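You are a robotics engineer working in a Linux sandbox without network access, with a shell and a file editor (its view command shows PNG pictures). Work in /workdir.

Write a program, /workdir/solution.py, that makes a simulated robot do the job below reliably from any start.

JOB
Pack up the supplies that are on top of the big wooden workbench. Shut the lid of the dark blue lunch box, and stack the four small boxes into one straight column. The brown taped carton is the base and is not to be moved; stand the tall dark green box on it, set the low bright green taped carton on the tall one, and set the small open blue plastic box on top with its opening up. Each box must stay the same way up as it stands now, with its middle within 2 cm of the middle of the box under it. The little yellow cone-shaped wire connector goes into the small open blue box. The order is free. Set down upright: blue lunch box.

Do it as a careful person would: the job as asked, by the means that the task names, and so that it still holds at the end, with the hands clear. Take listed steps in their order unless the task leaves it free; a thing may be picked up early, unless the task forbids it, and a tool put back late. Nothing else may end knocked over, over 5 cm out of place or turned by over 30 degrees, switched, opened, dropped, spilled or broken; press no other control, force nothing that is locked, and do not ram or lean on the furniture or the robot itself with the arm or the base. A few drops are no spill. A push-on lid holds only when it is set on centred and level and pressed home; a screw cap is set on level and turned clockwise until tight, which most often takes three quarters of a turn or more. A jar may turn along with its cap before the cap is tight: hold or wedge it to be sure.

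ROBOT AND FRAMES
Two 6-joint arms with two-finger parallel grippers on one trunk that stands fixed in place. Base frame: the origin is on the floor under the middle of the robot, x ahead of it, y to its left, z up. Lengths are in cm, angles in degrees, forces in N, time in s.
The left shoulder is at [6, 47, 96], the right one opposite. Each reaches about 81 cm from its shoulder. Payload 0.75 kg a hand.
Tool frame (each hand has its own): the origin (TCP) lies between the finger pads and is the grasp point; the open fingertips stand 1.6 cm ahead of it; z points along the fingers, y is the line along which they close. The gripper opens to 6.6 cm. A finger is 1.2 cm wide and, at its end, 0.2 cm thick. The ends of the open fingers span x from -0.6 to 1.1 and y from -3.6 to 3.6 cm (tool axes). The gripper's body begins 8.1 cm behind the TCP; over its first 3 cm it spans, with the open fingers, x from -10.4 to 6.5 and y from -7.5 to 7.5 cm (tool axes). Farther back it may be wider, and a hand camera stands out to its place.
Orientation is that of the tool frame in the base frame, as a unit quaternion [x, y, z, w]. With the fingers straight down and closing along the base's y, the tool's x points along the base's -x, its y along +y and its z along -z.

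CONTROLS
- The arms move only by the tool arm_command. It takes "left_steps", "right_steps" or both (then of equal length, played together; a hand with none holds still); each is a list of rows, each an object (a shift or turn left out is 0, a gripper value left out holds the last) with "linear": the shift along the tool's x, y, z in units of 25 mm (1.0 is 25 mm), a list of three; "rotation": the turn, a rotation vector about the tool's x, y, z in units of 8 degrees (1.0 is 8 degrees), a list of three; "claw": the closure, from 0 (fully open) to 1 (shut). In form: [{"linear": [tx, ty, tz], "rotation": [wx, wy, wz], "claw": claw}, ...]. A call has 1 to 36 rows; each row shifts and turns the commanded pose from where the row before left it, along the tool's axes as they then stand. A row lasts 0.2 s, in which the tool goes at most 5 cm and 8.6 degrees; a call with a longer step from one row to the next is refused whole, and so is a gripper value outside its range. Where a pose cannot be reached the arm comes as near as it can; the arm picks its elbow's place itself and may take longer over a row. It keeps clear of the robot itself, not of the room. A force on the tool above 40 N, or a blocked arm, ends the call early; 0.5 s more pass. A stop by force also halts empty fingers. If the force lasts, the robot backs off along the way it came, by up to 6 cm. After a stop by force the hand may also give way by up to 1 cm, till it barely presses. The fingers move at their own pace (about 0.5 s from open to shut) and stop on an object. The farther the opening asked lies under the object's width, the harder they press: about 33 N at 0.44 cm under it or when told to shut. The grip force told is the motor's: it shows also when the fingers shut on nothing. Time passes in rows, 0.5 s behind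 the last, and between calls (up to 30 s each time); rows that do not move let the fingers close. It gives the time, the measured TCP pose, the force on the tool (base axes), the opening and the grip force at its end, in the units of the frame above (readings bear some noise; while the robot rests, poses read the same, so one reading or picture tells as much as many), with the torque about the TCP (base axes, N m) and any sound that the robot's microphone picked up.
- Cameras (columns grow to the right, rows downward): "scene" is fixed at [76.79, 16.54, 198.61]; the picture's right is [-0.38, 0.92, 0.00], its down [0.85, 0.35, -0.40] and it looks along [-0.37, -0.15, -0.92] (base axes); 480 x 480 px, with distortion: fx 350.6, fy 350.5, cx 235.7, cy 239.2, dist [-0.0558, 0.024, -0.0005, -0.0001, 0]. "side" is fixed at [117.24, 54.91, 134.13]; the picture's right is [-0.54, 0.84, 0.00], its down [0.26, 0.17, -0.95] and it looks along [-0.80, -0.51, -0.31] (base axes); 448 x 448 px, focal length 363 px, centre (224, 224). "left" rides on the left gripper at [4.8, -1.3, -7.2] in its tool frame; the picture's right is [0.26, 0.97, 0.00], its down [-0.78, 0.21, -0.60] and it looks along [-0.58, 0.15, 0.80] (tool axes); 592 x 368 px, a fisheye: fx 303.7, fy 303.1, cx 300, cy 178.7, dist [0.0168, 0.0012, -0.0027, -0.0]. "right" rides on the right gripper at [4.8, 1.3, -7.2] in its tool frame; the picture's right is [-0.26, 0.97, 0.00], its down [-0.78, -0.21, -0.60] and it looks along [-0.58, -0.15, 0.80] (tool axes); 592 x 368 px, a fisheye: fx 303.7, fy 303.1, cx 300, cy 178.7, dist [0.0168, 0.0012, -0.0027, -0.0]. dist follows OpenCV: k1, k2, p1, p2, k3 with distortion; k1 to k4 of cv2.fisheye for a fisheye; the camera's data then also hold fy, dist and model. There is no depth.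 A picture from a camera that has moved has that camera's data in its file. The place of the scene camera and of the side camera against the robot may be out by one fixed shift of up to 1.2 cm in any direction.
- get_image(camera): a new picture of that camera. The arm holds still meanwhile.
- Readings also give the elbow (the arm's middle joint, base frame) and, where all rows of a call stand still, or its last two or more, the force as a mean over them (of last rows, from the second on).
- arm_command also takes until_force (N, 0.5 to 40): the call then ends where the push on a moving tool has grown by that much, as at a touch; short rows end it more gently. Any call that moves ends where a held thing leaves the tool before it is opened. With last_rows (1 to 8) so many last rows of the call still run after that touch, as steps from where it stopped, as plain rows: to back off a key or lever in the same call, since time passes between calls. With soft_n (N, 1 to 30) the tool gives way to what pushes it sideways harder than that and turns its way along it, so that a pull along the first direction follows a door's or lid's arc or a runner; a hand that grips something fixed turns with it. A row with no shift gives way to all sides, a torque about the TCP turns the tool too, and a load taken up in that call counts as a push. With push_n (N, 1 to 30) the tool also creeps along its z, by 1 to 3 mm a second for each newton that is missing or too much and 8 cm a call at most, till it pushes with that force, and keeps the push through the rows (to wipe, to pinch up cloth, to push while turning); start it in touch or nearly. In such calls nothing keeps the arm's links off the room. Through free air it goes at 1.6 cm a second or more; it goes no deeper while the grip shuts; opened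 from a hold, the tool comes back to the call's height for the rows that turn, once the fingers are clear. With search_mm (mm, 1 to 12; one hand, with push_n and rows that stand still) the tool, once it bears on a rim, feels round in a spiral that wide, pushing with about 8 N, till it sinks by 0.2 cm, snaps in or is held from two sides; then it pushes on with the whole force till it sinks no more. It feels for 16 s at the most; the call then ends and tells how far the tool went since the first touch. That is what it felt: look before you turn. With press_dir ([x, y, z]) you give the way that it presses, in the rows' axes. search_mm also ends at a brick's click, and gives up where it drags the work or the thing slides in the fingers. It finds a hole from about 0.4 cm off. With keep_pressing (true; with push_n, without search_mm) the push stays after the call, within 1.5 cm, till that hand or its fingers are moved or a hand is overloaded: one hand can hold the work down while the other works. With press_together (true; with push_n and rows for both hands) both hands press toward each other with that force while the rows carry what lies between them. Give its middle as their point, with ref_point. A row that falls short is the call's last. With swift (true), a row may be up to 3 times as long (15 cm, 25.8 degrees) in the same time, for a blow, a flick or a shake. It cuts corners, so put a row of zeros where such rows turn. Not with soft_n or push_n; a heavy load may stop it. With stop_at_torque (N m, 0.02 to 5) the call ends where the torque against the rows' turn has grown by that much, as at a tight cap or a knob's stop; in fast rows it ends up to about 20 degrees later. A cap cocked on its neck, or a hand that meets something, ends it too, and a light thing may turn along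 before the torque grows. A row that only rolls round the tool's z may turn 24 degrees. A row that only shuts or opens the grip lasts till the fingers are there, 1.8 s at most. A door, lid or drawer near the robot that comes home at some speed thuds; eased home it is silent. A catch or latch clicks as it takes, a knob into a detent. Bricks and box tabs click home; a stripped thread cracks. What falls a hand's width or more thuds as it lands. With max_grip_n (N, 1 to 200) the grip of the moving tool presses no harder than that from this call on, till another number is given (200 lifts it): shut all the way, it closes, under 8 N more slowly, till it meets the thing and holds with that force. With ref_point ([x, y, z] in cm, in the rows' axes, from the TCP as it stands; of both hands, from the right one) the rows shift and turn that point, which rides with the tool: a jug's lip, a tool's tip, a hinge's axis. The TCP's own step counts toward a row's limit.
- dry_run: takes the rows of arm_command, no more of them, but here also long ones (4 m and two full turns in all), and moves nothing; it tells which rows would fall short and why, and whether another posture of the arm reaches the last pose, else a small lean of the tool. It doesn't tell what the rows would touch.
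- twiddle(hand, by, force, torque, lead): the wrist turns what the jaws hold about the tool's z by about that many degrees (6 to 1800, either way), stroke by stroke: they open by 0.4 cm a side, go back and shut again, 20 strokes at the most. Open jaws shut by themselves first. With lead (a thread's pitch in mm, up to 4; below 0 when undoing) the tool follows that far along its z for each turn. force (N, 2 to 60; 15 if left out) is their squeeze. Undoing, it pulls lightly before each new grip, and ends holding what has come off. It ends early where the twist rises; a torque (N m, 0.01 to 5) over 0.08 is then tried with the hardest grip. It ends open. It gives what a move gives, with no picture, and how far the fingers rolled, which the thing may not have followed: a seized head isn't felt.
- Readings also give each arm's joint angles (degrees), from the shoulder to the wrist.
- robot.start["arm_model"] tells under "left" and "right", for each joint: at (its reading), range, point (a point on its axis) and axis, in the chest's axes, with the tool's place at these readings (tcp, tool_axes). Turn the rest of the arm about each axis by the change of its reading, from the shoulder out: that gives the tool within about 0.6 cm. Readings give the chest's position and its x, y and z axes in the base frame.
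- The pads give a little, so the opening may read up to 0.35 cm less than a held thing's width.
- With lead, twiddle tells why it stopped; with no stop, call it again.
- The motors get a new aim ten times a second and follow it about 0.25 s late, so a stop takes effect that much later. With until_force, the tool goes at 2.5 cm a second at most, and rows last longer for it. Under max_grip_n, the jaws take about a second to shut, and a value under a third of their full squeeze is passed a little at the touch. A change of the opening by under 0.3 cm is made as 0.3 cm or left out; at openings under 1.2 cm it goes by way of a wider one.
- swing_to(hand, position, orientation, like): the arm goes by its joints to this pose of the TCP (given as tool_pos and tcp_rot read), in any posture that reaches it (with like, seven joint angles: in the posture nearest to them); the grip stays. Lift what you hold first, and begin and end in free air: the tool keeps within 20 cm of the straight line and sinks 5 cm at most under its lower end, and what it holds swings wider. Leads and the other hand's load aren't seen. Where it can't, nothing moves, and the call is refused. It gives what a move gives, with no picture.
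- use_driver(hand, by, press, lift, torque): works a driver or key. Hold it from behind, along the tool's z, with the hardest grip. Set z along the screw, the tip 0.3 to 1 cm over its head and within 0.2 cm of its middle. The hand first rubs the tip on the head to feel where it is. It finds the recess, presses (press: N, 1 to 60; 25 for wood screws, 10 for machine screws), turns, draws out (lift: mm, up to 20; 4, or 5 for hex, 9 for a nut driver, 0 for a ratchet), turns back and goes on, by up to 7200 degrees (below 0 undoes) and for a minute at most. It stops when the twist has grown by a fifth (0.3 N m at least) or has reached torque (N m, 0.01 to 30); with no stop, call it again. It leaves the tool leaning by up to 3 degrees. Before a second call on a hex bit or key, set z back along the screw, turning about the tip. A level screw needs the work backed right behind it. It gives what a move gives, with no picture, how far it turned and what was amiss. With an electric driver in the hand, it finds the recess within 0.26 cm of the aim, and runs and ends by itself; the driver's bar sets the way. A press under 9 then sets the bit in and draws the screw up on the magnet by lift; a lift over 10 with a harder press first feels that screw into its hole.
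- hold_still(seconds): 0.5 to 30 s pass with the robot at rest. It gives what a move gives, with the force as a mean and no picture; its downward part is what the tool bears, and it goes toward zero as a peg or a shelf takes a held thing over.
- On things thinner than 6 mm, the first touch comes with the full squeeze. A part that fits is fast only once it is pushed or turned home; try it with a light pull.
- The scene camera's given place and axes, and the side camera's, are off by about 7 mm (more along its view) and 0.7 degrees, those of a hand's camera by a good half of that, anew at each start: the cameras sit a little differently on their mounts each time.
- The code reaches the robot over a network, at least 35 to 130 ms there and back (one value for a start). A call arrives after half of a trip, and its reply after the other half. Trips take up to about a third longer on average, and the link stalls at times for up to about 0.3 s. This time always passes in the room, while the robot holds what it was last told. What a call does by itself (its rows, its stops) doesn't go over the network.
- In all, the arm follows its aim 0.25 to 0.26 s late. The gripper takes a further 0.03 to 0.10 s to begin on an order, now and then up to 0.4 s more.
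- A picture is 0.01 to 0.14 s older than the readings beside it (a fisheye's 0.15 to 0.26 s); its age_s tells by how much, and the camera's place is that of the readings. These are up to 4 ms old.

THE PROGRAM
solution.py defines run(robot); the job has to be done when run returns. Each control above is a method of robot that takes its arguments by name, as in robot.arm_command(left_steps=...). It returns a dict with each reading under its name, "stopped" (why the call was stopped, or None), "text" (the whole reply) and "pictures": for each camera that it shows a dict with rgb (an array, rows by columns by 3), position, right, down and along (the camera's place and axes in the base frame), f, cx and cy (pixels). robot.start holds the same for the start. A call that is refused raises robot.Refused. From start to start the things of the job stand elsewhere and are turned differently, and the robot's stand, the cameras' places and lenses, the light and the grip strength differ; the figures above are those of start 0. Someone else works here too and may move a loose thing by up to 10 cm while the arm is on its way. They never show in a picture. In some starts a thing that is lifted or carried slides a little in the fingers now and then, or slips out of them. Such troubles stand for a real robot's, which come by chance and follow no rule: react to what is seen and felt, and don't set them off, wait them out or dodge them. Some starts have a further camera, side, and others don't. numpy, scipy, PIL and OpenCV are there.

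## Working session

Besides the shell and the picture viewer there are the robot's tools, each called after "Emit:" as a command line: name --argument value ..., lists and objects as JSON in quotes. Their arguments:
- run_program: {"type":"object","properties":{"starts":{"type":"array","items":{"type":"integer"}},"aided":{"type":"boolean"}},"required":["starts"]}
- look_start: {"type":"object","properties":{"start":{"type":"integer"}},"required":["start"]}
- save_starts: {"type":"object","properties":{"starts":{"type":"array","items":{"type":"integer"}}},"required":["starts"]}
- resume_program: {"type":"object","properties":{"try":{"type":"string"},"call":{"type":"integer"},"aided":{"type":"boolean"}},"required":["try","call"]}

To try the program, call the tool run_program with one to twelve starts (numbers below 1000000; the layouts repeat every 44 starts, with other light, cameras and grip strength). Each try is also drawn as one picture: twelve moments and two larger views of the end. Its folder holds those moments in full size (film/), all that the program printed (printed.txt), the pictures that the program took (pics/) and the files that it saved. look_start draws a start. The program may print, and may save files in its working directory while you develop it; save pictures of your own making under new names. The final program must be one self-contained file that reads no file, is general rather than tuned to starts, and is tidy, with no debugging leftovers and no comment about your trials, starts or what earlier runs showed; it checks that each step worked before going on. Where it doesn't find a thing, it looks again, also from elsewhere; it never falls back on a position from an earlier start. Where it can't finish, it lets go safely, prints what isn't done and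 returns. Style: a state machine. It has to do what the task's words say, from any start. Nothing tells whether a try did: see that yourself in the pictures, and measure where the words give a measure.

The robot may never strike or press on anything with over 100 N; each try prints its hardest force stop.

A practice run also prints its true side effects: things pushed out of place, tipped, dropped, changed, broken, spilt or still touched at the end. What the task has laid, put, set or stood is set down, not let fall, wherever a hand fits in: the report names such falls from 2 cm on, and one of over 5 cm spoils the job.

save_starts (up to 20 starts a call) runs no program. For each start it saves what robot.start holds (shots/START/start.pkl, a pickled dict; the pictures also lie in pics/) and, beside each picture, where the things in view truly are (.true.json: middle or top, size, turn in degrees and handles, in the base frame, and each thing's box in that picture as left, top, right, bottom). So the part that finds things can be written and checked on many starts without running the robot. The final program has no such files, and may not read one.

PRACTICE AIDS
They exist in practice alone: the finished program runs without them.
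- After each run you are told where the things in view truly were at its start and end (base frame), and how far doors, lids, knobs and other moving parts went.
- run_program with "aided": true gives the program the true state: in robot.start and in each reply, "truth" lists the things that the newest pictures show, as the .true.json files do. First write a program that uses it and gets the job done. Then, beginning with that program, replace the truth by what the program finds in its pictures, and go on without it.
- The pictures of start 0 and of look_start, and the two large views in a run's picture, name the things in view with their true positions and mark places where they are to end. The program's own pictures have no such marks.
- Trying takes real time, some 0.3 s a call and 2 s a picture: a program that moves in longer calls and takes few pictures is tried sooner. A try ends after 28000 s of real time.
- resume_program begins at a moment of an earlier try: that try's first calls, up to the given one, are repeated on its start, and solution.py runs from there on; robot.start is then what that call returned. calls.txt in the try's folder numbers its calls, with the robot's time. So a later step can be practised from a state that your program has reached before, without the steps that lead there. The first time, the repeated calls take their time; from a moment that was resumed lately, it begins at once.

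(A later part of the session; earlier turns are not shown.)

```bash
cd /workdir; sed -n 420,900p solution.py
```

```text
    """

    def __init__(self, view, shape, guess, doubt, camera_doubt=np.zeros((6, 0)), pivot=np.zeros(3),
                 blocks=(), balls=()):
        self.view, self.shape, self.guess, self.pivot = view, shape, guess, pivot
        self.camera_guess, self.blocks, self.balls = view.pose, blocks, balls
        own_doubt = np.kron(np.eye(2), guess[:3, :3]) * doubt
        self.doubt = block_diag(own_doubt[:, np.array(doubt) > 0], camera_doubt)
        self.state = np.zeros(self.doubt.shape[1])
        self.covariance = np.eye(len(self.state))
        self.area = self.fill = self.shown = self.outline = self.edges = 0.0

    def poses(self, states):
        """The shape's and the camera's poses for states counted in standard deviations."""
        values = states @ self.doubt.T
        return (twist(values[..., :6], self.guess[:3, 3]) @ self.guess,
                twist(values[..., 6:], self.pivot) @ self.camera_guess)

    def relative(self, states):
        pose, camera = self.poses(states)
        return inverse(camera) @ pose

    @property
    def pose(self):
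        return self.poses(self.state)[0]

    @property
    def camera(self):
        return self.poses(self.state)[1]

    def unhidden(self, points):
        pose, camera = self.poses(self.state)
        return ~hidden_behind(camera[:3, 3], carry(pose, points), self.blocks, self.balls)

    def patches_in_sight(self, most):
        eye = inverse(self.relative(self.state))[:3, 3]
        rays = eye - self.shape.points
        facing = (rays * self.shape.normals).sum(-1) > -0.15 * norm(rays)
        chosen = np.flatnonzero(facing & self.unhidden(self.shape.points))
        return np.sort(RANDOM.permutation(chosen)[:most])

    def search(self, rounds=12, tries=300, bar=0.5):
        """Random search for the pose whose patches cover the most colour that matches above a bar."""
        spread = np.eye(len(self.state)) * 1.3
        for step in range(rounds):
            chosen = self.patches_in_sight(400 if step < rounds - 3 else 1000)
            if len(chosen) < 10:
                break
            states = self.state + RANDOM.normal(size=(tries * (1 if step else 4), len(spread))) @ spread
            matching, area = self.view.cover(self.shape, self.relative(states), chosen)
            score = (matching - bar * area) / (area.max() + 1) - 0.001 * (states ** 2).sum(-1)
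            best = states[np.argsort(score)[-tries // 10:]]
            offsets = best - self.state
            spread = np.linalg.cholesky(0.7 * offsets.T @ offsets / len(best) * (0.6 if step else 0.4)
                                        + 0.35 * spread.T @ spread).T
            self.state = best[-tries // 20:].mean(0)
        return self.judge()

    def judge(self):
        """fill: how much of what shows has the right colour; shown: how much of the shape shows."""
        relative = self.relative(self.state)
        points = carry(relative, self.shape.points)
        facing = np.maximum(-(self.shape.normals @ relative[:3, :3].T * points).sum(-1), 0)
        whole = (facing / norm(points) ** 3 * self.shape.areas).sum() * self.view.focal.prod()
        chosen = self.patches_in_sight(None)
        self.area = self.fill = self.shown = 0.0
        if len(chosen):
            matching, area = self.view.cover(self.shape, relative[None], chosen)
            self.area, self.fill, self.shown = area[0], matching[0] / (area[0] + 1), area[0] / (whole + 1)
        return self

    def excess(self, paint):
        """How many more of the pixels in the shape's silhouette have this paint than lack it."""
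        points = carry(self.relative(self.state), self.shape.points[self.unhidden(self.shape.points)])
        pixels, silhouette = self.view.pixels(points), np.zeros_like(self.view.open)
        radii = 0.7 * np.sqrt(self.shape.areas.max()) * self.view.focal[0] / norm(points)
        for pixel, radius in zip(pixels.round().astype(int).tolist(), radii.round().astype(int).tolist()):
            cv2.circle(silhouette, pixel, radius, 1, cv2.FILLED)
        return (silhouette * self.view.open * (2 * self.view.matches[paint] - 1)).sum()

    def is_grey(self):
        """Whether the fill is mostly owed to the allowance for gloss, which grey metal passes for."""
        matt = copy.copy(self)
        matt.shape = copy.copy(self.shape)
        matt.shape.paints = np.where(self.shape.paints == Paint.GLOSSY_DARK, Paint.DARK, self.shape.paints)
        return matt.judge().fill < 0.55 * self.fill

    def edge_samples(self):
        """Points on the edges in sight, their directions, a point on the painted side of each,
        the paint, and whether it is a crease between two faces in sight."""
        eye = inverse(self.relative(self.state))[:3, 3]
        rows = []
        for edge in self.shape.edges:
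            middle, along = edge.middle, edge.half / norm(edge.half)
            ray = (eye - middle) / norm(eye - middle)
            seen = [ray @ face for face in edge.faces]
            crease = len(seen) == 2 and min(seen) > 0.04
            if max(seen) < 0.04 or (crease and edge.radius):
                continue
            if crease:
                middle = middle + edge.crease_shift
            elif edge.radius:
                aside = np.cross(along, ray) / norm(np.cross(along, ray))
                middle = middle + edge.radius * (edge.inward - aside * np.sign(aside @ edge.inward))
            count = int(np.clip(norm(edge.half) * self.view.focal[0] / norm(eye - middle) / 1.5, 3, 30))
            for point in middle + np.outer(cells(1.85, 1.85 / count), edge.half):
                rows.append((point, along, edge.inward, edge.paint, crease))
        if not rows:
            return None
        columns = [np.array(column) for column in zip(*rows)]
        pixels = self.view.pixels(carry(self.relative(self.state), columns[0]))
        keep = self.unhidden(columns[0]) & (self.view.sample(self.view.open, pixels[None])[0] > 0.99)
        return [column[keep] for column in columns] if keep.sum() > 8 else None

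    def find_edges(self, samples, reach):
        """Across each sample: the outward normal, where the picture's edge lies, and its weight."""
        points, along, inside, paints, creases = samples
        view, relative = self.view, self.relative(self.state)
        here, ahead, within = (view.pixels(carry(relative, points + step * 0.05))
                               for step in (0, along, inside))
        tangent = (ahead - here) / (norm(ahead - here)[:, None] + 1e-9)
        normal = tangent[:, ::-1] * [1, -1]
        normal *= np.where(((within - here) * normal).sum(-1) > 0, -1, 1)[:, None]
        offsets = np.arange(-reach, reach + 0.1, 0.5)
        line = here[:, None] + offsets[:, None] * normal[:, None]
        normals, tangents = normal[:, None], tangent[:, None]
        step = sum(view.sample(view.opponent, line + normals + side * tangents)
                   - view.sample(view.opponent, line - normals + side * tangents)
                   for side in (-1.5, 0, 1.5)) / 3
        strength = norm(step)
        painted = np.zeros_like(strength)
        for paint in np.unique(paints):
            mine = paints == paint
            inner, outer = (view.sample(view.matches[paint], (line + side * normals)[mine])
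                            for side in (-2, 2.5))
            painted[mine] = np.where(creases[mine, None], (inner + outer) / 3, inner * (1 - 0.6 * outer))
        clear = np.minimum(*(view.sample(view.open, line + side * normals) for side in (-2, 2))) > 0.99
        peak = (strength >= np.roll(strength, 1, 1)) & (strength >= np.roll(strength, -1, 1))
        worth = strength / (strength + 12) * ramp(strength, 3, 7) * (0.1 + painted) * peak * clear
        worth[:, [0, -1]] = 0
        best = np.clip((worth * np.exp(-(offsets / reach) ** 2)).argmax(1), 1, len(offsets) - 2)
        before, top, after = (strength[np.arange(len(best)), best + i] for i in (-1, 0, 1))
        fine = np.clip(0.25 * (after - before) / (2 * top - before - after + 1e-6), -0.5, 0.5)
        found = here + (offsets[best] + fine)[:, None] * normal
        return normal, found, worth[np.arange(len(best)), best]

    def polish(self, reaches=(8, 6, 4, 3, 2, 2)):
        """Gauss-Newton steps that lay the shape's edges on the picture's."""
        size = len(self.state)
        for reach in reaches:
            samples = self.edge_samples()
            if samples is None:
                self.outline = self.edges = 0.0
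                break
            normal, found, worth = self.find_edges(samples, reach)
            for _ in range(3):
                states = self.state + np.r_[np.zeros((1, size)), 0.01 * np.eye(size)]
                misses = ((self.view.pixels(carry(self.relative(states), samples[0])) - found)
                          * normal).sum(-1)
                slopes, miss = (misses[1:] - misses[0]) / 0.01, misses[0]
                weights = worth / (1 + (miss / (0.3 * reach)) ** 2) ** 2
                self.covariance = np.linalg.inv((slopes * weights) @ slopes.T + np.eye(size))
                self.state = self.state - self.covariance @ (slopes @ (weights * miss) + self.state)
            met, outer = (np.abs(miss) < 1.2) & (worth > 0.12), ~samples[4]
            self.outline, self.edges = met[outer].sum() / max(outer.sum(), 1), met.mean()
        return self.judge()

    def sketch(self):
        """A quick fit, for things that show small."""
        fits = [copy.copy(self).search(8, 120, bar).polish((3, 2, 2)) for bar in (0.5, 0.7)]
        return max(*fits, copy.copy(self).polish((4, 3, 2, 2)), key=Fit.merit)

    def solve(self):
        """The best fit from the guess, from searches, and from random steps off the best so far."""
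        best = copy.copy(self).polish((10, 10, 8, 6, 4, 3, 2, 2))
        for attempt in range(24):
            fit, reach = copy.copy(self), (8, 14, 18)[attempt % 3]
            if attempt < 6:
                fit.search(bar=(0.5, 0.85)[attempt % 2])
            else:
                fit.state = best.state * RANDOM.uniform(0.5, 1) + RANDOM.normal(size=len(fit.state)) * 0.7
            best = max(best, fit.polish((reach, reach, 8, 6, 4, 3, 2, 2)), key=Fit.merit)
            if best.edges > 0.9 - 0.01 * attempt and best.fill > 0.6:
                break
        return best

    def merit(self):
        """For choosing among fits from the same guess."""
        return self.edges * (1 + self.fill) - 0.005 * self.state @ self.state


# -------------------------------------------------------------------------------------- arms

UPPER_ARM, FOREARM, HAND, ELBOW_BEND = 30.594, 30.0, 20.0, 11.31
JOINT_LIMITS = np.array([[-130, -90, 26, -168, -100, -168], [130, 66, 166, 168, 122, 168]])
COMPLIANCE = np.array([0.19, 0.19, 0.15, 0.35, 0.35, 0.35])  # degrees per N m
DEAD_ZONE = 10.0  # of the wrist's bend, where its two rolling joints line up
EASY_SPAN = 58.3  # from the shoulder to the wrist, beyond which the arm is stretched
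STRENGTH = 2.2  # the greatest burden that a shoulder can raise
WIDE_OPEN, RELEASE_OPENING = 6.6, 2.6
FINGERTIP = np.array([0.3, 0, 1.6])
REST = {"linear": [0, 0, 0]}


def links(joints):
    """The elbow, the wrist and the tool's pose, counted from the shoulder."""
    q = np.moveaxis(joints, -1, 0)
    swing = turn(2, q[0])
    elbow = (swing @ turn(1, q[1] + ELBOW_BEND))[..., 2] * UPPER_ARM
    forearm = swing @ turn(1, q[1] + q[2])
    wrist = elbow + forearm[..., 2] * FOREARM
    axes = forearm @ turn(2, q[3]) @ turn(1, q[4]) @ turn(2, q[5])
    return elbow, wrist, pose_of(wrist + axes[..., 2] * HAND, axes)


def joints_for(tool):
    """The inverse of links, with the forearm rolled by under 90 degrees; NaN out of reach."""
    wrist = tool[..., :3, 3] - tool[..., :3, 2] * HAND
    span = np.where(norm(wrist) < UPPER_ARM + FOREARM, np.maximum(norm(wrist), 1), np.nan)
    slope = np.degrees(np.arctan2(norm(wrist[..., :2]), wrist[..., 2]))
    upper, lower = (np.degrees(np.arccos(np.clip((a * a + span * span - b * b) / (2 * a * span), -1, 1)))
                    for a, b in ((UPPER_ARM, FOREARM), (FOREARM, UPPER_ARM)))
    rest = np.swapaxes(turn(2, heading(wrist)) @ turn(1, slope + lower), -1, -2) @ tool[..., :3, :3]
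    way = np.where(rest[..., 0, 2] < 0, -1, 1)[..., None]
    return np.stack([heading(wrist), slope - upper - ELBOW_BEND, upper + lower + ELBOW_BEND,
                     heading(way * rest[..., :, 2]), way[..., 0] * lean(rest),
                     heading(way * rest[..., 2, :] * [-1, 1, 1])], -1)


def flipped(joints):
    """The other posture of the wrist for the same pose."""
    return wrap(joints * [1, 1, 1, 1, -1, 1] + [0, 0, 0, 180, 0, 180])


def allowed(joints):
    return ((joints > JOINT_LIMITS[0]) & (joints < JOINT_LIMITS[1])).all(-1)


def burden(joints, weight):
    """What the arm and a load in kg weigh about the shoulder; a level upper arm alone gives 1."""
    upper, lower = np.sin(np.radians([joints[..., 1] + ELBOW_BEND, joints[..., 1] + joints[..., 2]]))
    return upper + 0.6 * lower + weight * norm(links(joints)[2][..., :2, 3]) / 30


def jacobian(joints):
    """The tool's shift and turn for a degree of each joint."""
    tools = links(joints + np.r_[np.zeros((1, 6)), 0.01 * np.eye(6)])[2]
    return np.transpose([between(tools[0], tool) for tool in tools[1:]]) / 0.01


def joints_near(joints, tool, stiffness):
    """Joints near the given ones that put the TCP at the tool's place, turned nearly like it."""
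    weights = np.array([30, 30, 30, 1, 1, 1])
    moved = joints.copy()
    for _ in range(3):
        slopes = np.r_[jacobian(moved) * weights[:, None], stiffness * np.eye(6)]
        misses = np.r_[between(links(moved)[2], tool) * weights, stiffness * (joints - moved)]
        moved = moved + np.clip(np.linalg.lstsq(slopes, misses, rcond=None)[0], -10, 10)
    return moved


def hand_balls(opening):
    """The hand's outline in the tool frame, as balls (x, y, z, radius); the fingers come first."""
    fingers = [(0.3 - 0.07 * min(depth, 3) + across * (0.5 + 0.29 * depth),
                side * (opening / 2 + 0.16 + 0.41 * depth), 1.6 - depth, 0)
               for depth in (0, 1.5, 3, 4.5, 6, 7.5) for across in (-1, 1) for side in (-1, 1)]
    rail = [(0, y, -10, 2.6) for y in np.linspace(-5.5, 5.5, 5)]
    cameras = [(4.7, y, -8.2, 1.8) for y in (-1.5, 1.5)] + [(-9, 0, -12, 3.5)]
    return np.array(fingers + rail + cameras + [(4, 0, -11, 2.6), (-1, 0, -14, 3.5), (0, 0, -19, 4.5)])


def finger_edges(opening, steps):
    """Points along the four edges of each finger, from its tip: by step, edge and finger."""
    outer = hand_balls(opening)[:24, :3].reshape(6, 2, 2, 3)
    corners = np.concatenate([outer, outer * [1, 0, 1] + np.sign(outer) * Y * opening / 2], 1)
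    return np.linspace(corners[0], corners[-1], steps)


def carry_balls(pose, balls):
    middles = carry(pose, balls[:, :3])
    return np.concatenate([middles, np.broadcast_to(balls[:, 3:], middles.shape[:-1] + (1,))], -1)


class Arm:
    """One arm: where its hand truly is, and how to make its soft joints go where they should.

    The true pose is that of the joints as read plus `error` (six joint offsets and a shift),
    which is learnt from the hand's camera.
    """

    ERROR_AT_START = np.diag([0.6, 0.6, 0.8, 2.5, 2.0, 2.5, 2.0, 2.0, 0.7]) ** 2
    ERROR_PER_MOVE = np.diag([0.2, 0.2, 0.3, 0.8, 0.8, 0.8, 0.3, 0.3, 0.3]) ** 2

    def __init__(self, robot, side):
        self.robot, self.side = robot, side
        self.outward = 1 if side == "left" else -1
        self.shoulder = np.array([6.0, 47.0 * self.outward, 96.0])
        self.signs = np.where([1, 0, 0, 1, 0, 1], -self.outward, 1)
        self.home = np.array([10.0 * self.outward, -25, 85, 0, 100, 0])
        self.error, self.error_doubt = np.zeros(9), self.ERROR_AT_START
        self.extra_lag, self.stretched = np.zeros((2, 6)), 62.0
        self.load = self.grip = None
        self.clicks = 0
        self.read(robot.start)
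        self.aim = self.joints_at_look = self.joints
        self.aim_known = False
        self.mount = self.given_mount = inverse(self.pose) @ camera_pose(robot.start["pictures"][side])

    def read(self, reply):
        self.opening = reply[f"{self.side}_gripper_width"]
        self.joints = np.delete(reply[f"{self.side}_joint angles"], 2) * self.signs
        axes = Rotation.from_quat(reply[f"{self.side}_tcp_rot"]).as_matrix()
        self.read_tool(pose_of(reply[f"{self.side}_tool_pos"], axes))

    def read_tool(self, tool):
        self.joints = joints_near(self.joints, shifted(tool, -self.shoulder), 0.5)

    @property
    def origin(self):
        return self.shoulder + self.error[6:]

    @property
    def pose(self):
        return self.pose_at(self.joints)

    @property
    def weight(self):
        return self.load.weight if self.load else 0

    def pose_at(self, joints):
        return shifted(links(joints + self.error[:6])[2], self.origin)

    def joints_at(self, poses):
        return joints_for(shifted(poses, -self.origin)) - self.error[:6]

    def raised(self, tools, height):
        """Poses of the tool this much higher, drawn in so that a stretched arm stretches no further."""
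        wrist = tools[..., :3, 3] - tools[..., :3, 2] * HAND - self.origin
        radius = np.sqrt(np.maximum(norm(wrist), EASY_SPAN) ** 2 - (wrist[..., 2] + height) ** 2)
        share = np.minimum(radius / norm(wrist[..., :2]) - 1, 0)
        return shifted(tools, share[..., None] * wrist * (X + Y) + height * Z)

    def balls_at(self, joints, opening=None):
        """The hand and the forearm in the base frame."""
        elbow, wrist, tool = links(joints + self.error[:6])
        hand = carry_balls(tool, hand_balls(self.opening if opening is None else opening))
        forearm = elbow[..., None, :] + np.linspace(0, 0.85, 6)[:, None] * (wrist - elbow)[..., None, :]
        forearm = np.concatenate([forearm, np.full(forearm.shape[:-1] + (1,), 4.0)], -1)
        return np.concatenate([hand, forearm], -2) + np.r_[self.origin, 0]

    def blocks(self):
        """Blocks around the whole arm, for the other one to keep clear of."""
        elbow, wrist, _ = links(self.joints)
        q = self.joints
        return [(pose_of(self.origin + elbow / 2, turn(2, q[0]) @ turn(1, q[1])), np.array([16, 9, 38])),
                (pose_of(self.origin + (elbow + wrist) / 2, turn(2, q[0]) @ turn(1, q[1] + q[2])),
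                 np.array([9, 9, 38])),
                (self.pose @ pose_of((-2.5, 0, -15.5)), np.array([20, 16, 16])),
                (self.pose @ pose_of((0, 0, -3)), np.array([6, self.opening + 6, 9]))]

    def camera_doubt(self):
        """How far off the hand's pose may be (see Fit), after the way gone since the last look."""
        travel = np.abs(self.joints - self.joints_at_look).max()
        self.error_doubt = self.error_doubt + self.ERROR_PER_MOVE * np.clip(travel / 30, 0.2, 1.5)
        self.joints_at_look = self.joints
        return np.linalg.cholesky(self.error_slopes() @ self.error_doubt @ self.error_slopes().T)

    def error_slopes(self):
        return np.c_[jacobian(self.joints + self.error[:6]), np.eye(6, 3)]

    def correct(self, pose, covariance):
        """Take in a better estimate of the hand's pose."""
        slopes = self.error_slopes()
        before = slopes @ self.error_doubt @ slopes.T
        gain = self.error_doubt @ slopes.T @ np.linalg.inv(before)
        for _ in range(3):
            self.error = self.error + gain @ between(self.pose, pose)
        self.error_doubt = self.error_doubt - 0.9 * gain @ (before - covariance) @ gain.T

    def forget_error(self):
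        self.error, self.error_doubt = np.zeros(9), self.ERROR_AT_START

    def lag(self, joints, ways):
        """How far weight and friction keep each joint from its aim after a move that way."""
        lever = burden(joints, self.weight)
        sag = np.array([-0.05, 0.35 + 1.05 * lever, 0.33 + 0.4 * self.weight, 0, 0, 0])
        friction = np.array([0.24, 0.66 + 0.35 * abs(lever), 0.53, 0.35, 0.35, 0.3])
        rising, falling = self.extra_lag
        return sag + (rising + falling) / 2 + ways * ((rising - falling) / 2 - friction)

    def aims_along(self, path):
        """What to command so that the joints follow a path, and the way each one goes last."""
        lag, ways = np.where([0, 1, 1, 0, 0, 0], self.lag(path[0], 0), path[0] - self.aim), np.zeros(6)
        aims = [self.aim]
        for before, after in zip(path[:-1], path[1:]):
            moving = np.abs(after - before) > 0.02
            ways = np.where(moving, np.sign(after - before), ways)
            lag = np.where(moving, self.lag(after, ways), lag)
            aims += [before - lag, after - lag] if len(aims) == 1 else [after - lag]
        return np.array(aims), ways

    def awkward(self, path):
        """Which steps of a path are better made by the joints than by rows.

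        Rows fall short at the wrist's dead point. Where the arm is stretched and the shoulder and
        the elbow turn against each other, their friction reads as a great force and stops them.
        """
        moves, middles = np.diff(path, axis=0), (path[:-1] + path[1:]) / 2
        opposed = (moves[:, 1] * moves[:, 2] < 0) & (middles[:, 2] < self.stretched)
        return opposed | (np.abs(middles[:, 4]) < DEAD_ZONE)

    @staticmethod
    def rows_along(aims, pace):
        """Rows of at most `pace` cm each that start and end gently."""
        tools = links(aims)[2]
        steps = np.max([norm(np.diff(tools[:, :3, 3], axis=0)) / pace,
                        norm(np.diff(aims, axis=0)) / min(1.5 * pace + 1, 5.5),
                        np.abs(np.diff(aims[:, 1:], axis=0).sum(-1)) / 6], axis=0)
        done = np.r_[0, np.cumsum(steps + 1e-6)]
        count = int(np.ceil(done[-1])) + 2
        speeds = np.minimum(1, 0.45 * np.minimum(np.arange(count, 0, -1), np.arange(count) + 1))
        marks = np.r_[0, np.cumsum(speeds)] * done[-1] / speeds.sum()
        tools = links(resampled(aims, done, marks))[2]
        moves = [between(np.eye(4), move) for move in inverse(tools[:-1]) @ tools[1:]]
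        return [{"linear": (move[:3] / 2.5).tolist(), "rotation": (move[3:] / 8).tolist()}
                for move in moves]

    def heed(self, reply):
        """Take in the reply to a move, and raise what went wrong in it."""
        self.read(reply)
        self.clicks += "click" in reply["text"]
        stopped = reply["stopped"] or "out of reach" in reply["text"] and "short of its aim"
        if stopped:
            self.aim, self.aim_known = self.joints, False
        if self.load and not self.load.fills(self.opening):
            lost, self.load = self.load, None
            lost.pose = self.pose @ self.grip
            raise Trouble(f"the {lost.name} slipped out of the fingers")
        if stopped:
            raise Stopped(f"the {self.side} arm stopped: {stopped}")

    def send(self, rows, **options):
        for first in range(0, len(rows), 36):
            self.heed(self.robot.arm_command(**{f"{self.side}_steps": rows[first:first + 36]}, **options))

    def glide(self, aims, pace):
        self.aim = aims[-1]
        self.send(self.rows_along(aims, pace) + [REST] * 2)

    def swing(self, aim, pace=0.5):
        """Go by the joints, which also settles where the command stands; by rows if that is refused."""
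        tool = shifted(links(aim)[2], self.shoulder)
        try:
            reply = self.robot.swing_to(
                hand=self.side, position=tool[:3, 3].tolist(),
                orientation=Rotation.from_matrix(tool[:3, :3]).as_quat().tolist(),
                like=np.insert(aim * self.signs, 2, 0).tolist())
        except self.robot.Refused:
            return self.glide(np.array([self.aim, aim]), pace)
        self.aim, self.aim_known = aim, True
        self.heed(reply)

    def follow(self, path, pace, touching=False):
        """Go along a path of joints, and learn from where they come to rest."""
        if not self.aim_known:
            self.swing(self.joints - self.lag(self.joints, 0))
        aims, ways = self.aims_along(path)
        awkward = self.awkward(np.r_[path[:1], path])
        awkward[0] = awkward[1]
        cuts = np.r_[0, np.flatnonzero(np.diff(awkward)) + 1, len(awkward)]
        for first, last in zip(cuts[:-1], cuts[1:]):
            if not awkward[first]:
                self.glide(aims[first:last + 1], pace)
                continue
            for index in [*range(first + 1, last, max(int(pace), 1)), last]:
                self.swing(aims[index], pace)
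        if awkward[-1]:
            self.send([REST] * 2)
        if not touching:
            miss = (self.joints - path[-1]) * np.where([0, 0, 0, 1, 0, 1], not awkward[-1], 1)
            self.extra_lag += 0.6 * np.clip(miss, -0.8, 0.8) * [ways > 0, ways < 0]
```

Emit:
run_program --starts '[268,269,270,271,272,273,274,275,276,277,278,279]'

```text
start 268: the program ran to its end; ended at 823 s after 424 calls; force stops 0; side effects: none; picture: runs/067_start268/film.png
truly, at the start (base frame, cm): lunch box lid middle [42.8, -39.0, 101.0], turned to 105.0 degrees (shut 0.0, open 105.0); screw box middle [63.9, -10.2, 97.5], turned 0.0 degrees; box of cabinet screws middle [52.0, -11.8, 93.0], turned -118.0 degrees; box of brads middle [60.8, 7.6, 92.0], turned 0.0 degrees; wall box middle [66.8, 34.6, 93.5], turned 0.0 degrees; wire connector middle [65.2, 20.4, 91.2], turned 21.0 degrees
truly, at the end (base frame, cm): lunch box lid middle [54.1, -39.0, 96.7], turned to -0.0 degrees (shut 0.0, open 105.0); screw box middle [52.0, -11.7, 103.5], turned 60.0 degrees; box of cabinet screws middle [52.0, -11.8, 93.0], turned -118.0 degrees; box of brads middle [52.0, -11.8, 113.0], turned 61.0 degrees; wall box middle [51.9, -11.8, 118.5], turned 61.0 degrees; wire connector middle [52.4, -9.4, 116.6], turned -6.0 degrees; lunch box middle [53.9, -39.0, 92.2], turned 90.0 degrees
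truly, parts that move: lunch box lid turns from 0 (shut) to 105 (open) degrees: 105 at the start, -0 to 105 on the way, -0 at the end; hanging cleat first screw slides from 0 (shut) to 18 (open) mm: 0 at the start, 0 to 0 on the way, 0 at the end; hanging cleat second screw slides from 0 (shut) to 18 (open) mm: 0 at the start, 0 to 0 on the way, 0 at the end; heat gun switch turns from 0 (shut) to 50 (open) degrees: -0 at the start, -0 to -0 on the way, -0 at the end
PICK: the wire connector does not show in front of the fingers
The job is done.

start 269: the program ran to its end; ended at 617 s after 378 calls; force stops 0; side effects: none; picture: runs/067_start269/film.png
truly, at the start (base frame, cm): lunch box lid middle [47.8, -34.0, 101.0], turned to 105.0 degrees (shut 0.0, open 105.0); screw box middle [58.5, -3.6, 97.5], turned 0.0 degrees; box of cabinet screws middle [57.4, 7.9, 93.0], turned 112.0 degrees; box of brads middle [69.3, 9.7, 92.0], turned 0.0 degrees; wall box middle [66.7, 42.8, 93.5], turned 0.0 degrees; wire connector middle [58.8, 26.2, 91.2], turned 49.0 degrees; lunch box middle [59.0, -34.0, 92.1], turned 90.0 degrees
truly, at the end (base frame, cm): lunch box lid middle [59.0, -34.0, 96.7], turned to -0.0 degrees (shut 0.0, open 105.0); screw box middle [57.4, 7.3, 103.5], turned 49.0 degrees; box of cabinet screws middle [57.5, 7.6, 93.0], turned 110.0 degrees; box of brads middle [57.6, 7.4, 113.0], turned -17.0 degrees; wall box middle [57.5, 7.5, 118.5], turned -26.0 degrees; wire connector middle [60.3, 7.8, 116.0], turned -79.0 degrees; lunch box middle [58.8, -34.0, 92.2], turned 90.0 degrees
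truly, parts that move: lunch box lid turns from 0 (shut) to 105 (open) degrees: 105 at the start, -0 to 105 on the way, -0 at the end; hanging cleat first screw slides from 0 (shut) to 18 (open) mm: 0 at the start, 0 to 0 on the way, 0 at the end; hanging cleat second screw slides from 0 (shut) to 18 (open) mm: 0 at the start, 0 to 0 on the way, 0 at the end; heat gun switch turns from 0 (shut) to 50 (open) degrees: -0 at the start, -0 to -0 on the way, -0 at the end; voltage pen power button slides from 0 (shut) to 3 (open) mm: -0 at the start, -0 to -0 on the way, -0 at the end
The job is done.

start 270: the program ran to its end; ended at 606 s after 324 calls; force stops 0; side effects: none; picture: runs/067_start270/film.png
truly, at the start (base frame, cm): lunch box lid middle [42.8, -49.0, 101.0], turned to 105.0 degrees (shut 0.0, open 105.0); screw box middle [48.3, -26.8, 97.5], turned 0.0 degrees; box of cabinet screws middle [61.7, -14.1, 93.0], turned -120.0 degrees; box of brads middle [59.5, -1.6, 92.0], turned 0.0 degrees; wall box middle [57.8, 29.9, 93.5], turned 0.0 degrees; wire connector middle [51.0, 10.0, 91.2], turned 176.0 degrees
truly, at the end (base frame, cm): lunch box lid middle [54.2, -49.0, 96.7], turned to -0.0 degrees (shut 0.0, open 105.0); screw box middle [61.6, -14.0, 103.5], turned 61.0 degrees; box of cabinet screws middle [61.7, -14.1, 93.0], turned -121.0 degrees; box of brads middle [61.8, -14.3, 113.0], turned 56.0 degrees; wall box middle [61.8, -14.3, 118.5], turned -140.0 degrees; wire connector middle [59.7, -16.7, 116.0], turned -78.0 degrees; lunch box middle [53.9, -49.0, 92.2], turned 90.0 degrees
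truly, parts that move: lunch box lid turns from 0 (shut) to 105 (open) degrees: 105 at the start, -0 to 105 on the way, -0 at the end; hanging cleat second screw slides from 0 (shut) to 18 (open) mm: 0 at the start, 0 to 0 on the way, 0 at the end
The job is done.

start 271: the program ran to its end; ended at 473 s after 247 calls; force stops 0; side effects: none; picture: runs/067_start271/film.png
truly, at the start (base frame, cm): lunch box lid middle [42.8, -39.0, 101.0], turned to 105.0 degrees (shut 0.0, open 105.0); screw box middle [62.2, -20.8, 97.5], turned 0.0 degrees; box of cabinet screws middle [59.4, -1.7, 93.0], turned -163.0 degrees; box of brads middle [48.4, 15.1, 92.0], turned 0.0 degrees; wall box middle [59.1, 39.7, 93.5], turned 0.0 degrees; wire connector middle [59.3, 18.3, 91.2], turned -75.0 degrees; lunch box middle [54.0, -39.0, 92.1], turned 90.0 degrees
truly, at the end (base frame, cm): lunch box lid middle [54.4, -39.1, 96.7], turned to -0.0 degrees (shut 0.0, open 105.0); screw box middle [59.4, -1.8, 103.5], turned 30.0 degrees; box of cabinet screws middle [59.4, -1.7, 93.0], turned -163.0 degrees; box of brads middle [59.8, -1.4, 113.0], turned -45.0 degrees; wall box middle [59.8, -1.2, 118.5], turned -42.0 degrees; wire connector middle [60.5, -0.2, 116.0], turned 55.0 degrees; lunch box middle [54.1, -39.1, 92.2], turned 90.0 degrees
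truly, parts that move: lunch box lid turns from 0 (shut) to 105 (open) degrees: 105 at the start, -0 to 105 on the way, -0 at the end; hanging cleat first screw slides from 0 (shut) to 18 (open) mm: 0 at the start, 0 to 0 on the way, 0 at the end; hanging cleat second screw slides from 0 (shut) to 18 (open) mm: 0 at the start, 0 to 0 on the way, 0 at the end; heat gun switch turns from 0 (shut) to 50 (open) degrees: -0 at the start, -0 to -0 on the way, -0 at the end
The job is done.

start 272: the program ran to its end; ended at 539 s after 265 calls; force stops 0; side effects: none; picture: runs/067_start272/film.png
truly, at the start (base frame, cm): lunch box lid middle [42.8, -34.0, 101.0], turned to 105.0 degrees (shut 0.0, open 105.0); screw box middle [53.3, -18.7, 97.5], turned 0.0 degrees; box of cabinet screws middle [50.5, -3.8, 93.0], turned -51.0 degrees; box of brads middle [55.1, 12.5, 92.0], turned 0.0 degrees; wall box middle [65.5, 44.8, 93.5], turned 0.0 degrees; wire connector middle [62.2, 22.6, 91.2], turned -86.0 degrees; lunch box middle [54.0, -34.0, 92.1], turned 90.0 degrees
truly, at the end (base frame, cm): lunch box lid middle [54.4, -34.0, 96.7], turned to -0.0 degrees (shut 0.0, open 105.0); screw box middle [50.8, -3.9, 103.5], turned 91.0 degrees; box of cabinet screws middle [50.5, -3.8, 93.0], turned -51.0 degrees; box of brads middle [50.7, -3.5, 113.0], turned -48.0 degrees; wall box middle [50.5, -3.4, 118.5], turned -50.0 degrees; wire connector middle [53.2, -4.7, 116.6], turned 177.0 degrees; lunch box middle [54.2, -34.0, 92.2], turned 90.0 degrees
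truly, parts that move: lunch box lid turns from 0 (shut) to 105 (open) degrees: 105 at the start, -0 to 105 on the way, -0 at the end; hanging cleat second screw slides from 0 (shut) to 18 (open) mm: 0 at the start, 0 to 0 on the way, 0 at the end; heat gun switch turns from 0 (shut) to 50 (open) degrees: -0 at the start, -0 to -0 on the way, -0 at the end
The job is done.

start 273: the program ran to its end; ended at 497 s after 280 calls; force stops 0; side effects: none; picture: runs/067_start273/film.png
truly, at the start (base frame, cm): lunch box lid middle [42.8, -39.0, 101.0], turned to 105.0 degrees (shut 0.0, open 105.0); screw box middle [52.0, -7.9, 97.5], turned 0.0 degrees; box of cabinet screws middle [62.1, 0.7, 93.0], turned -95.0 degrees; box of brads middle [49.6, 13.7, 92.0], turned 0.0 degrees; wall box middle [66.7, 36.5, 93.5], turned 0.0 degrees; wire connector middle [59.4, 19.4, 91.2], turned -47.0 degrees; lunch box middle [54.0, -39.0, 92.1], turned 90.0 degrees
truly, at the end (base frame, cm): lunch box lid middle [54.4, -39.0, 96.7], turned to -0.0 degrees (shut 0.0, open 105.0); screw box middle [61.6, 0.6, 103.5], turned 49.0 degrees; box of cabinet screws middle [62.1, 0.7, 93.0], turned -95.0 degrees; box of brads middle [61.9, 1.0, 113.0], turned -40.0 degrees; wall box middle [61.6, 1.1, 118.5], turned -40.0 degrees; wire connector middle [63.1, -0.3, 116.6], turned -132.0 degrees; lunch box middle [54.1, -39.0, 92.2], turned 90.0 degrees
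truly, parts that move: lunch box lid turns from 0 (shut) to 105 (open) degrees: 105 at the start, -0 to 105 on the way, -0 at the end; hanging cleat first screw slides from 0 (shut) to 18 (open) mm: 0 at the start, 0 to 0 on the way, 0 at the end; hanging cleat second screw slides from 0 (shut) to 18 (open) mm: 0 at the start, 0 to 0 on the way, 0 at the end; heat gun switch turns from 0 (shut) to 50 (open) degrees: -0 at the start, -0 to -0 on the way, -0 at the end
The job is done.

start 274: the program ran to its end; ended at 735 s after 401 calls; force stops 0; side effects: none; picture: runs/067_start274/film.png
truly, at the start (base frame, cm): lunch box lid middle [47.8, -34.0, 101.0], turned to 105.0 degrees (shut 0.0, open 105.0); screw box middle [62.6, -18.0, 97.5], turned 0.0 degrees; box of cabinet screws middle [62.2, 2.0, 93.0], turned -46.0 degrees; box of brads middle [62.7, 18.9, 92.0], turned 0.0 degrees; wall box middle [69.1, 45.7, 93.5], turned 0.0 degrees; wire connector middle [57.3, 36.7, 91.2], turned -49.0 degrees; lunch box middle [59.0, -34.0, 92.1], turned 90.0 degrees
truly, at the end (base frame, cm): lunch box lid middle [59.2, -34.0, 96.7], turned to -0.0 degrees (shut 0.0, open 105.0); screw box middle [62.2, 1.8, 103.5], turned 51.0 degrees; box of cabinet screws middle [62.2, 2.0, 93.0], turned -46.0 degrees; box of brads middle [62.3, 2.0, 113.0], turned -39.0 degrees; wall box middle [62.2, 2.0, 118.5], turned -39.0 degrees; wire connector middle [64.3, 1.0, 116.0], turned -127.0 degrees; lunch box middle [58.9, -34.0, 92.2], turned 90.0 degrees
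truly, parts that move: lunch box lid turns from 0 (shut) to 105 (open) degrees: 105 at the start, -0 to 105 on the way, -0 at the end; hanging cleat first screw slides from 0 (shut) to 18 (open) mm: 0 at the start, 0 to 0 on the way, 0 at the end; hanging cleat second screw slides from 0 (shut) to 18 (open) mm: 0 at the start, 0 to 0 on the way, 0 at the end; heat gun switch turns from 0 (shut) to 50 (open) degrees: -0 at the start, -0 to -0 on the way, -0 at the end
STACK: the bright green carton slipped out of the fingers
PICK: the bright green carton slipped out of the fingers
The job is done.

start 275: the program ran to its end; ended at 682 s after 368 calls; force stops 0; side effects: none; picture: runs/067_start275/film.png
truly, at the start (base frame, cm): lunch box lid middle [47.8, -34.0, 101.0], turned to 105.0 degrees (shut 0.0, open 105.0); screw box middle [55.2, -10.0, 97.5], turned 0.0 degrees; box of cabinet screws middle [57.9, 9.9, 93.0], turned 53.0 degrees; box of brads middle [64.0, 23.2, 92.0], turned 0.0 degrees; wall box middle [58.0, 52.9, 93.5], turned 0.0 degrees; wire connector middle [53.6, 26.4, 91.2], turned -80.0 degrees; lunch box middle [59.0, -34.0, 92.1], turned 90.0 degrees
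truly, at the end (base frame, cm): lunch box lid middle [59.2, -34.0, 96.7], turned to -0.0 degrees (shut 0.0, open 105.0); screw box middle [57.9, 9.9, 103.5], turned -81.0 degrees; box of cabinet screws middle [57.9, 9.9, 93.0], turned 53.0 degrees; box of brads middle [57.8, 9.9, 113.0], turned -66.0 degrees; wall box middle [57.8, 10.3, 118.5], turned -44.0 degrees; wire connector middle [59.2, 7.3, 116.0], turned 137.0 degrees
truly, parts that move: lunch box lid turns from 0 (shut) to 105 (open) degrees: 105 at the start, -0 to 105 on the way, -0 at the end; hanging cleat first screw slides from 0 (shut) to 18 (open) mm: 0 at the start, 0 to 0 on the way, 0 at the end; hanging cleat second screw slides from 0 (shut) to 18 (open) mm: 0 at the start, 0 to 0 on the way, 0 at the end
PICK: the bright green carton does not show in front of the fingers
The job is done.

start 276: the program ran to its end; ended at 534 s after 322 calls; force stops 0; side effects: none; picture: runs/067_start276/film.png
truly, at the start (base frame, cm): lunch box lid middle [47.8, -34.0, 101.0], turned to 105.0 degrees (shut 0.0, open 105.0); screw box middle [71.5, -13.7, 97.5], turned 0.0 degrees; box of cabinet screws middle [61.6, 0.8, 93.0], turned -29.0 degrees; box of brads middle [53.2, 15.8, 92.0], turned 0.0 degrees; wall box middle [63.9, 38.4, 93.5], turned 0.0 degrees; wire connector middle [58.2, 23.8, 91.2], turned -174.0 degrees
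truly, at the end (base frame, cm): lunch box lid middle [59.2, -34.0, 96.7], turned to -0.0 degrees (shut 0.0, open 105.0); screw box middle [60.8, 0.7, 103.5], turned 31.0 degrees; box of cabinet screws middle [61.6, 0.8, 93.0], turned -29.0 degrees; box of brads middle [61.1, 0.9, 113.0], turned -44.0 degrees; wall box middle [61.0, 1.0, 118.5], turned -43.0 degrees; wire connector middle [63.2, -0.7, 116.6], turned 25.0 degrees
truly, parts that move: lunch box lid turns from 0 (shut) to 105 (open) degrees: 105 at the start, -0 to 105 on the way, -0 at the end; hanging cleat first screw slides from 0 (shut) to 18 (open) mm: 0 at the start, 0 to 0 on the way, 0 at the end; hanging cleat second screw slides from 0 (shut) to 18 (open) mm: 0 at the start, 0 to 0 on the way, 0 at the end; heat gun switch turns from 0 (shut) to 50 (open) degrees: -0 at the start, -0 to -0 on the way, -0 at the end
The job is done.

start 277: the program ran to its end; ended at 618 s after 313 calls; force stops 0; side effects: none; picture: runs/067_start277/film.png
truly, at the start (base frame, cm): lunch box lid middle [42.8, -34.0, 101.0], turned to 105.0 degrees (shut 0.0, open 105.0); screw box middle [56.3, -6.4, 97.5], turned 0.0 degrees; box of cabinet screws middle [58.9, 3.9, 93.0], turned -5.0 degrees; box of brads middle [59.3, 14.4, 92.0], turned 0.0 degrees; wall box middle [59.8, 33.1, 93.5], turned 0.0 degrees; wire connector middle [46.6, 29.9, 91.2], turned 48.0 degrees; lunch box middle [54.0, -34.0, 92.1], turned 90.0 degrees
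truly, at the end (base frame, cm): lunch box lid middle [54.1, -34.0, 96.7], turned to -0.0 degrees (shut 0.0, open 105.0); screw box middle [58.8, 3.9, 103.5], turned 33.0 degrees; box of cabinet screws middle [58.9, 3.9, 93.0], turned -5.0 degrees; box of brads middle [58.9, 4.2, 113.0], turned -36.0 degrees; wall box middle [58.7, 4.4, 118.5], turned -36.0 degrees; wire connector middle [58.9, 3.3, 116.6], turned -109.0 degrees; lunch box middle [53.8, -34.0, 92.2], turned 90.0 degrees
truly, parts that move: lunch box lid turns from 0 (shut) to 105 (open) degrees: 105 at the start, -0 to 105 on the way, -0 at the end; hanging cleat first screw slides from 0 (shut) to 18 (open) mm: 0 at the start, 0 to 0 on the way, 0 at the end; hanging cleat second screw slides from 0 (shut) to 18 (open) mm: 0 at the start, 0 to 0 on the way, 0 at the end
PICK: the bright green carton does not show in front of the fingers
The job is done.

start 278: the program ran to its end; ended at 686 s after 330 calls; force stops 1, the hardest at 40 N; side effects: none; picture: runs/067_start278/film.png
truly, at the start (base frame, cm): lunch box lid middle [42.8, -39.0, 101.0], turned to 105.0 degrees (shut 0.0, open 105.0); screw box middle [49.1, -2.3, 97.5], turned 0.0 degrees; box of cabinet screws middle [62.4, -1.9, 93.0], turned 23.0 degrees; box of brads middle [48.3, 12.5, 92.0], turned 0.0 degrees; wall box middle [55.1, 34.1, 93.5], turned 0.0 degrees; wire connector middle [62.1, 24.7, 91.2], turned 43.0 degrees
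truly, at the end (base frame, cm): lunch box lid middle [54.2, -39.0, 96.7], turned to -0.0 degrees (shut 0.0, open 105.0); screw box middle [62.3, -2.0, 103.5], turned 30.0 degrees; box of cabinet screws middle [62.4, -1.9, 93.0], turned 23.0 degrees; box of brads middle [62.5, -2.0, 112.9], turned -143.0 degrees; wall box middle [62.4, -2.0, 118.4], turned -143.0 degrees; wire connector middle [62.1, -2.7, 116.5], turned -176.0 degrees; lunch box middle [53.9, -39.0, 92.2], turned 90.0 degrees
truly, parts that move: lunch box lid turns from 0 (shut) to 105 (open) degrees: 105 at the start, -0 to 105 on the way, -0 at the end; hanging cleat first screw slides from 0 (shut) to 18 (open) mm: 0 at the start, 0 to 0 on the way, 0 at the end; heat gun switch turns from 0 (shut) to 50 (open) degrees: -0 at the start, -0 to -0 on the way, -0 at the end
The job is done.

start 279: the program ran to its end; ended at 799 s after 402 calls; force stops 0; side effects: none; picture: runs/067_start279/film.png
truly, at the start (base frame, cm): lunch box lid middle [42.8, -49.0, 101.0], turned to 105.0 degrees (shut 0.0, open 105.0); screw box middle [61.7, -21.3, 97.5], turned 0.0 degrees; box of cabinet screws middle [61.5, -9.2, 93.0], turned 36.0 degrees; box of brads middle [56.3, 5.3, 92.0], turned 0.0 degrees; wall box middle [48.3, 33.5, 93.5], turned 0.0 degrees; wire connector middle [66.1, 15.1, 91.2], turned -55.0 degrees
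truly, at the end (base frame, cm): lunch box lid middle [54.2, -49.0, 96.7], turned to -0.0 degrees (shut 0.0, open 105.0); screw box middle [61.6, -9.3, 103.5], turned 35.0 degrees; box of cabinet screws middle [61.5, -9.2, 93.0], turned 36.0 degrees; box of brads middle [61.6, -9.3, 113.0], turned -146.0 degrees; wall box middle [61.6, -9.5, 118.5], turned 34.0 degrees; wire connector middle [62.0, -10.8, 116.6], turned 128.0 degrees; lunch box middle [53.9, -49.0, 92.2], turned 90.0 degrees
truly, parts that move: lunch box lid turns from 0 (shut) to 105 (open) degrees: 105 at the start, -0 to 105 on the way, -0 at the end; hanging cleat first screw slides from 0 (shut) to 18 (open) mm: 0 at the start, 0 to 0 on the way, 0 at the end; hanging cleat second screw slides from 0 (shut) to 18 (open) mm: 0 at the start, 0 to 0 on the way, 0 at the end; heat gun switch turns from 0 (shut) to 50 (open) degrees: -0 at the start, -0 to -0 on the way, -0 at the end; voltage pen power button slides from 0 (shut) to 3 (open) mm: -0 at the start, -0 to -0 on the way, -0 at the end
STACK: the tall dark green box slipped out of the fingers
The job is done.
```

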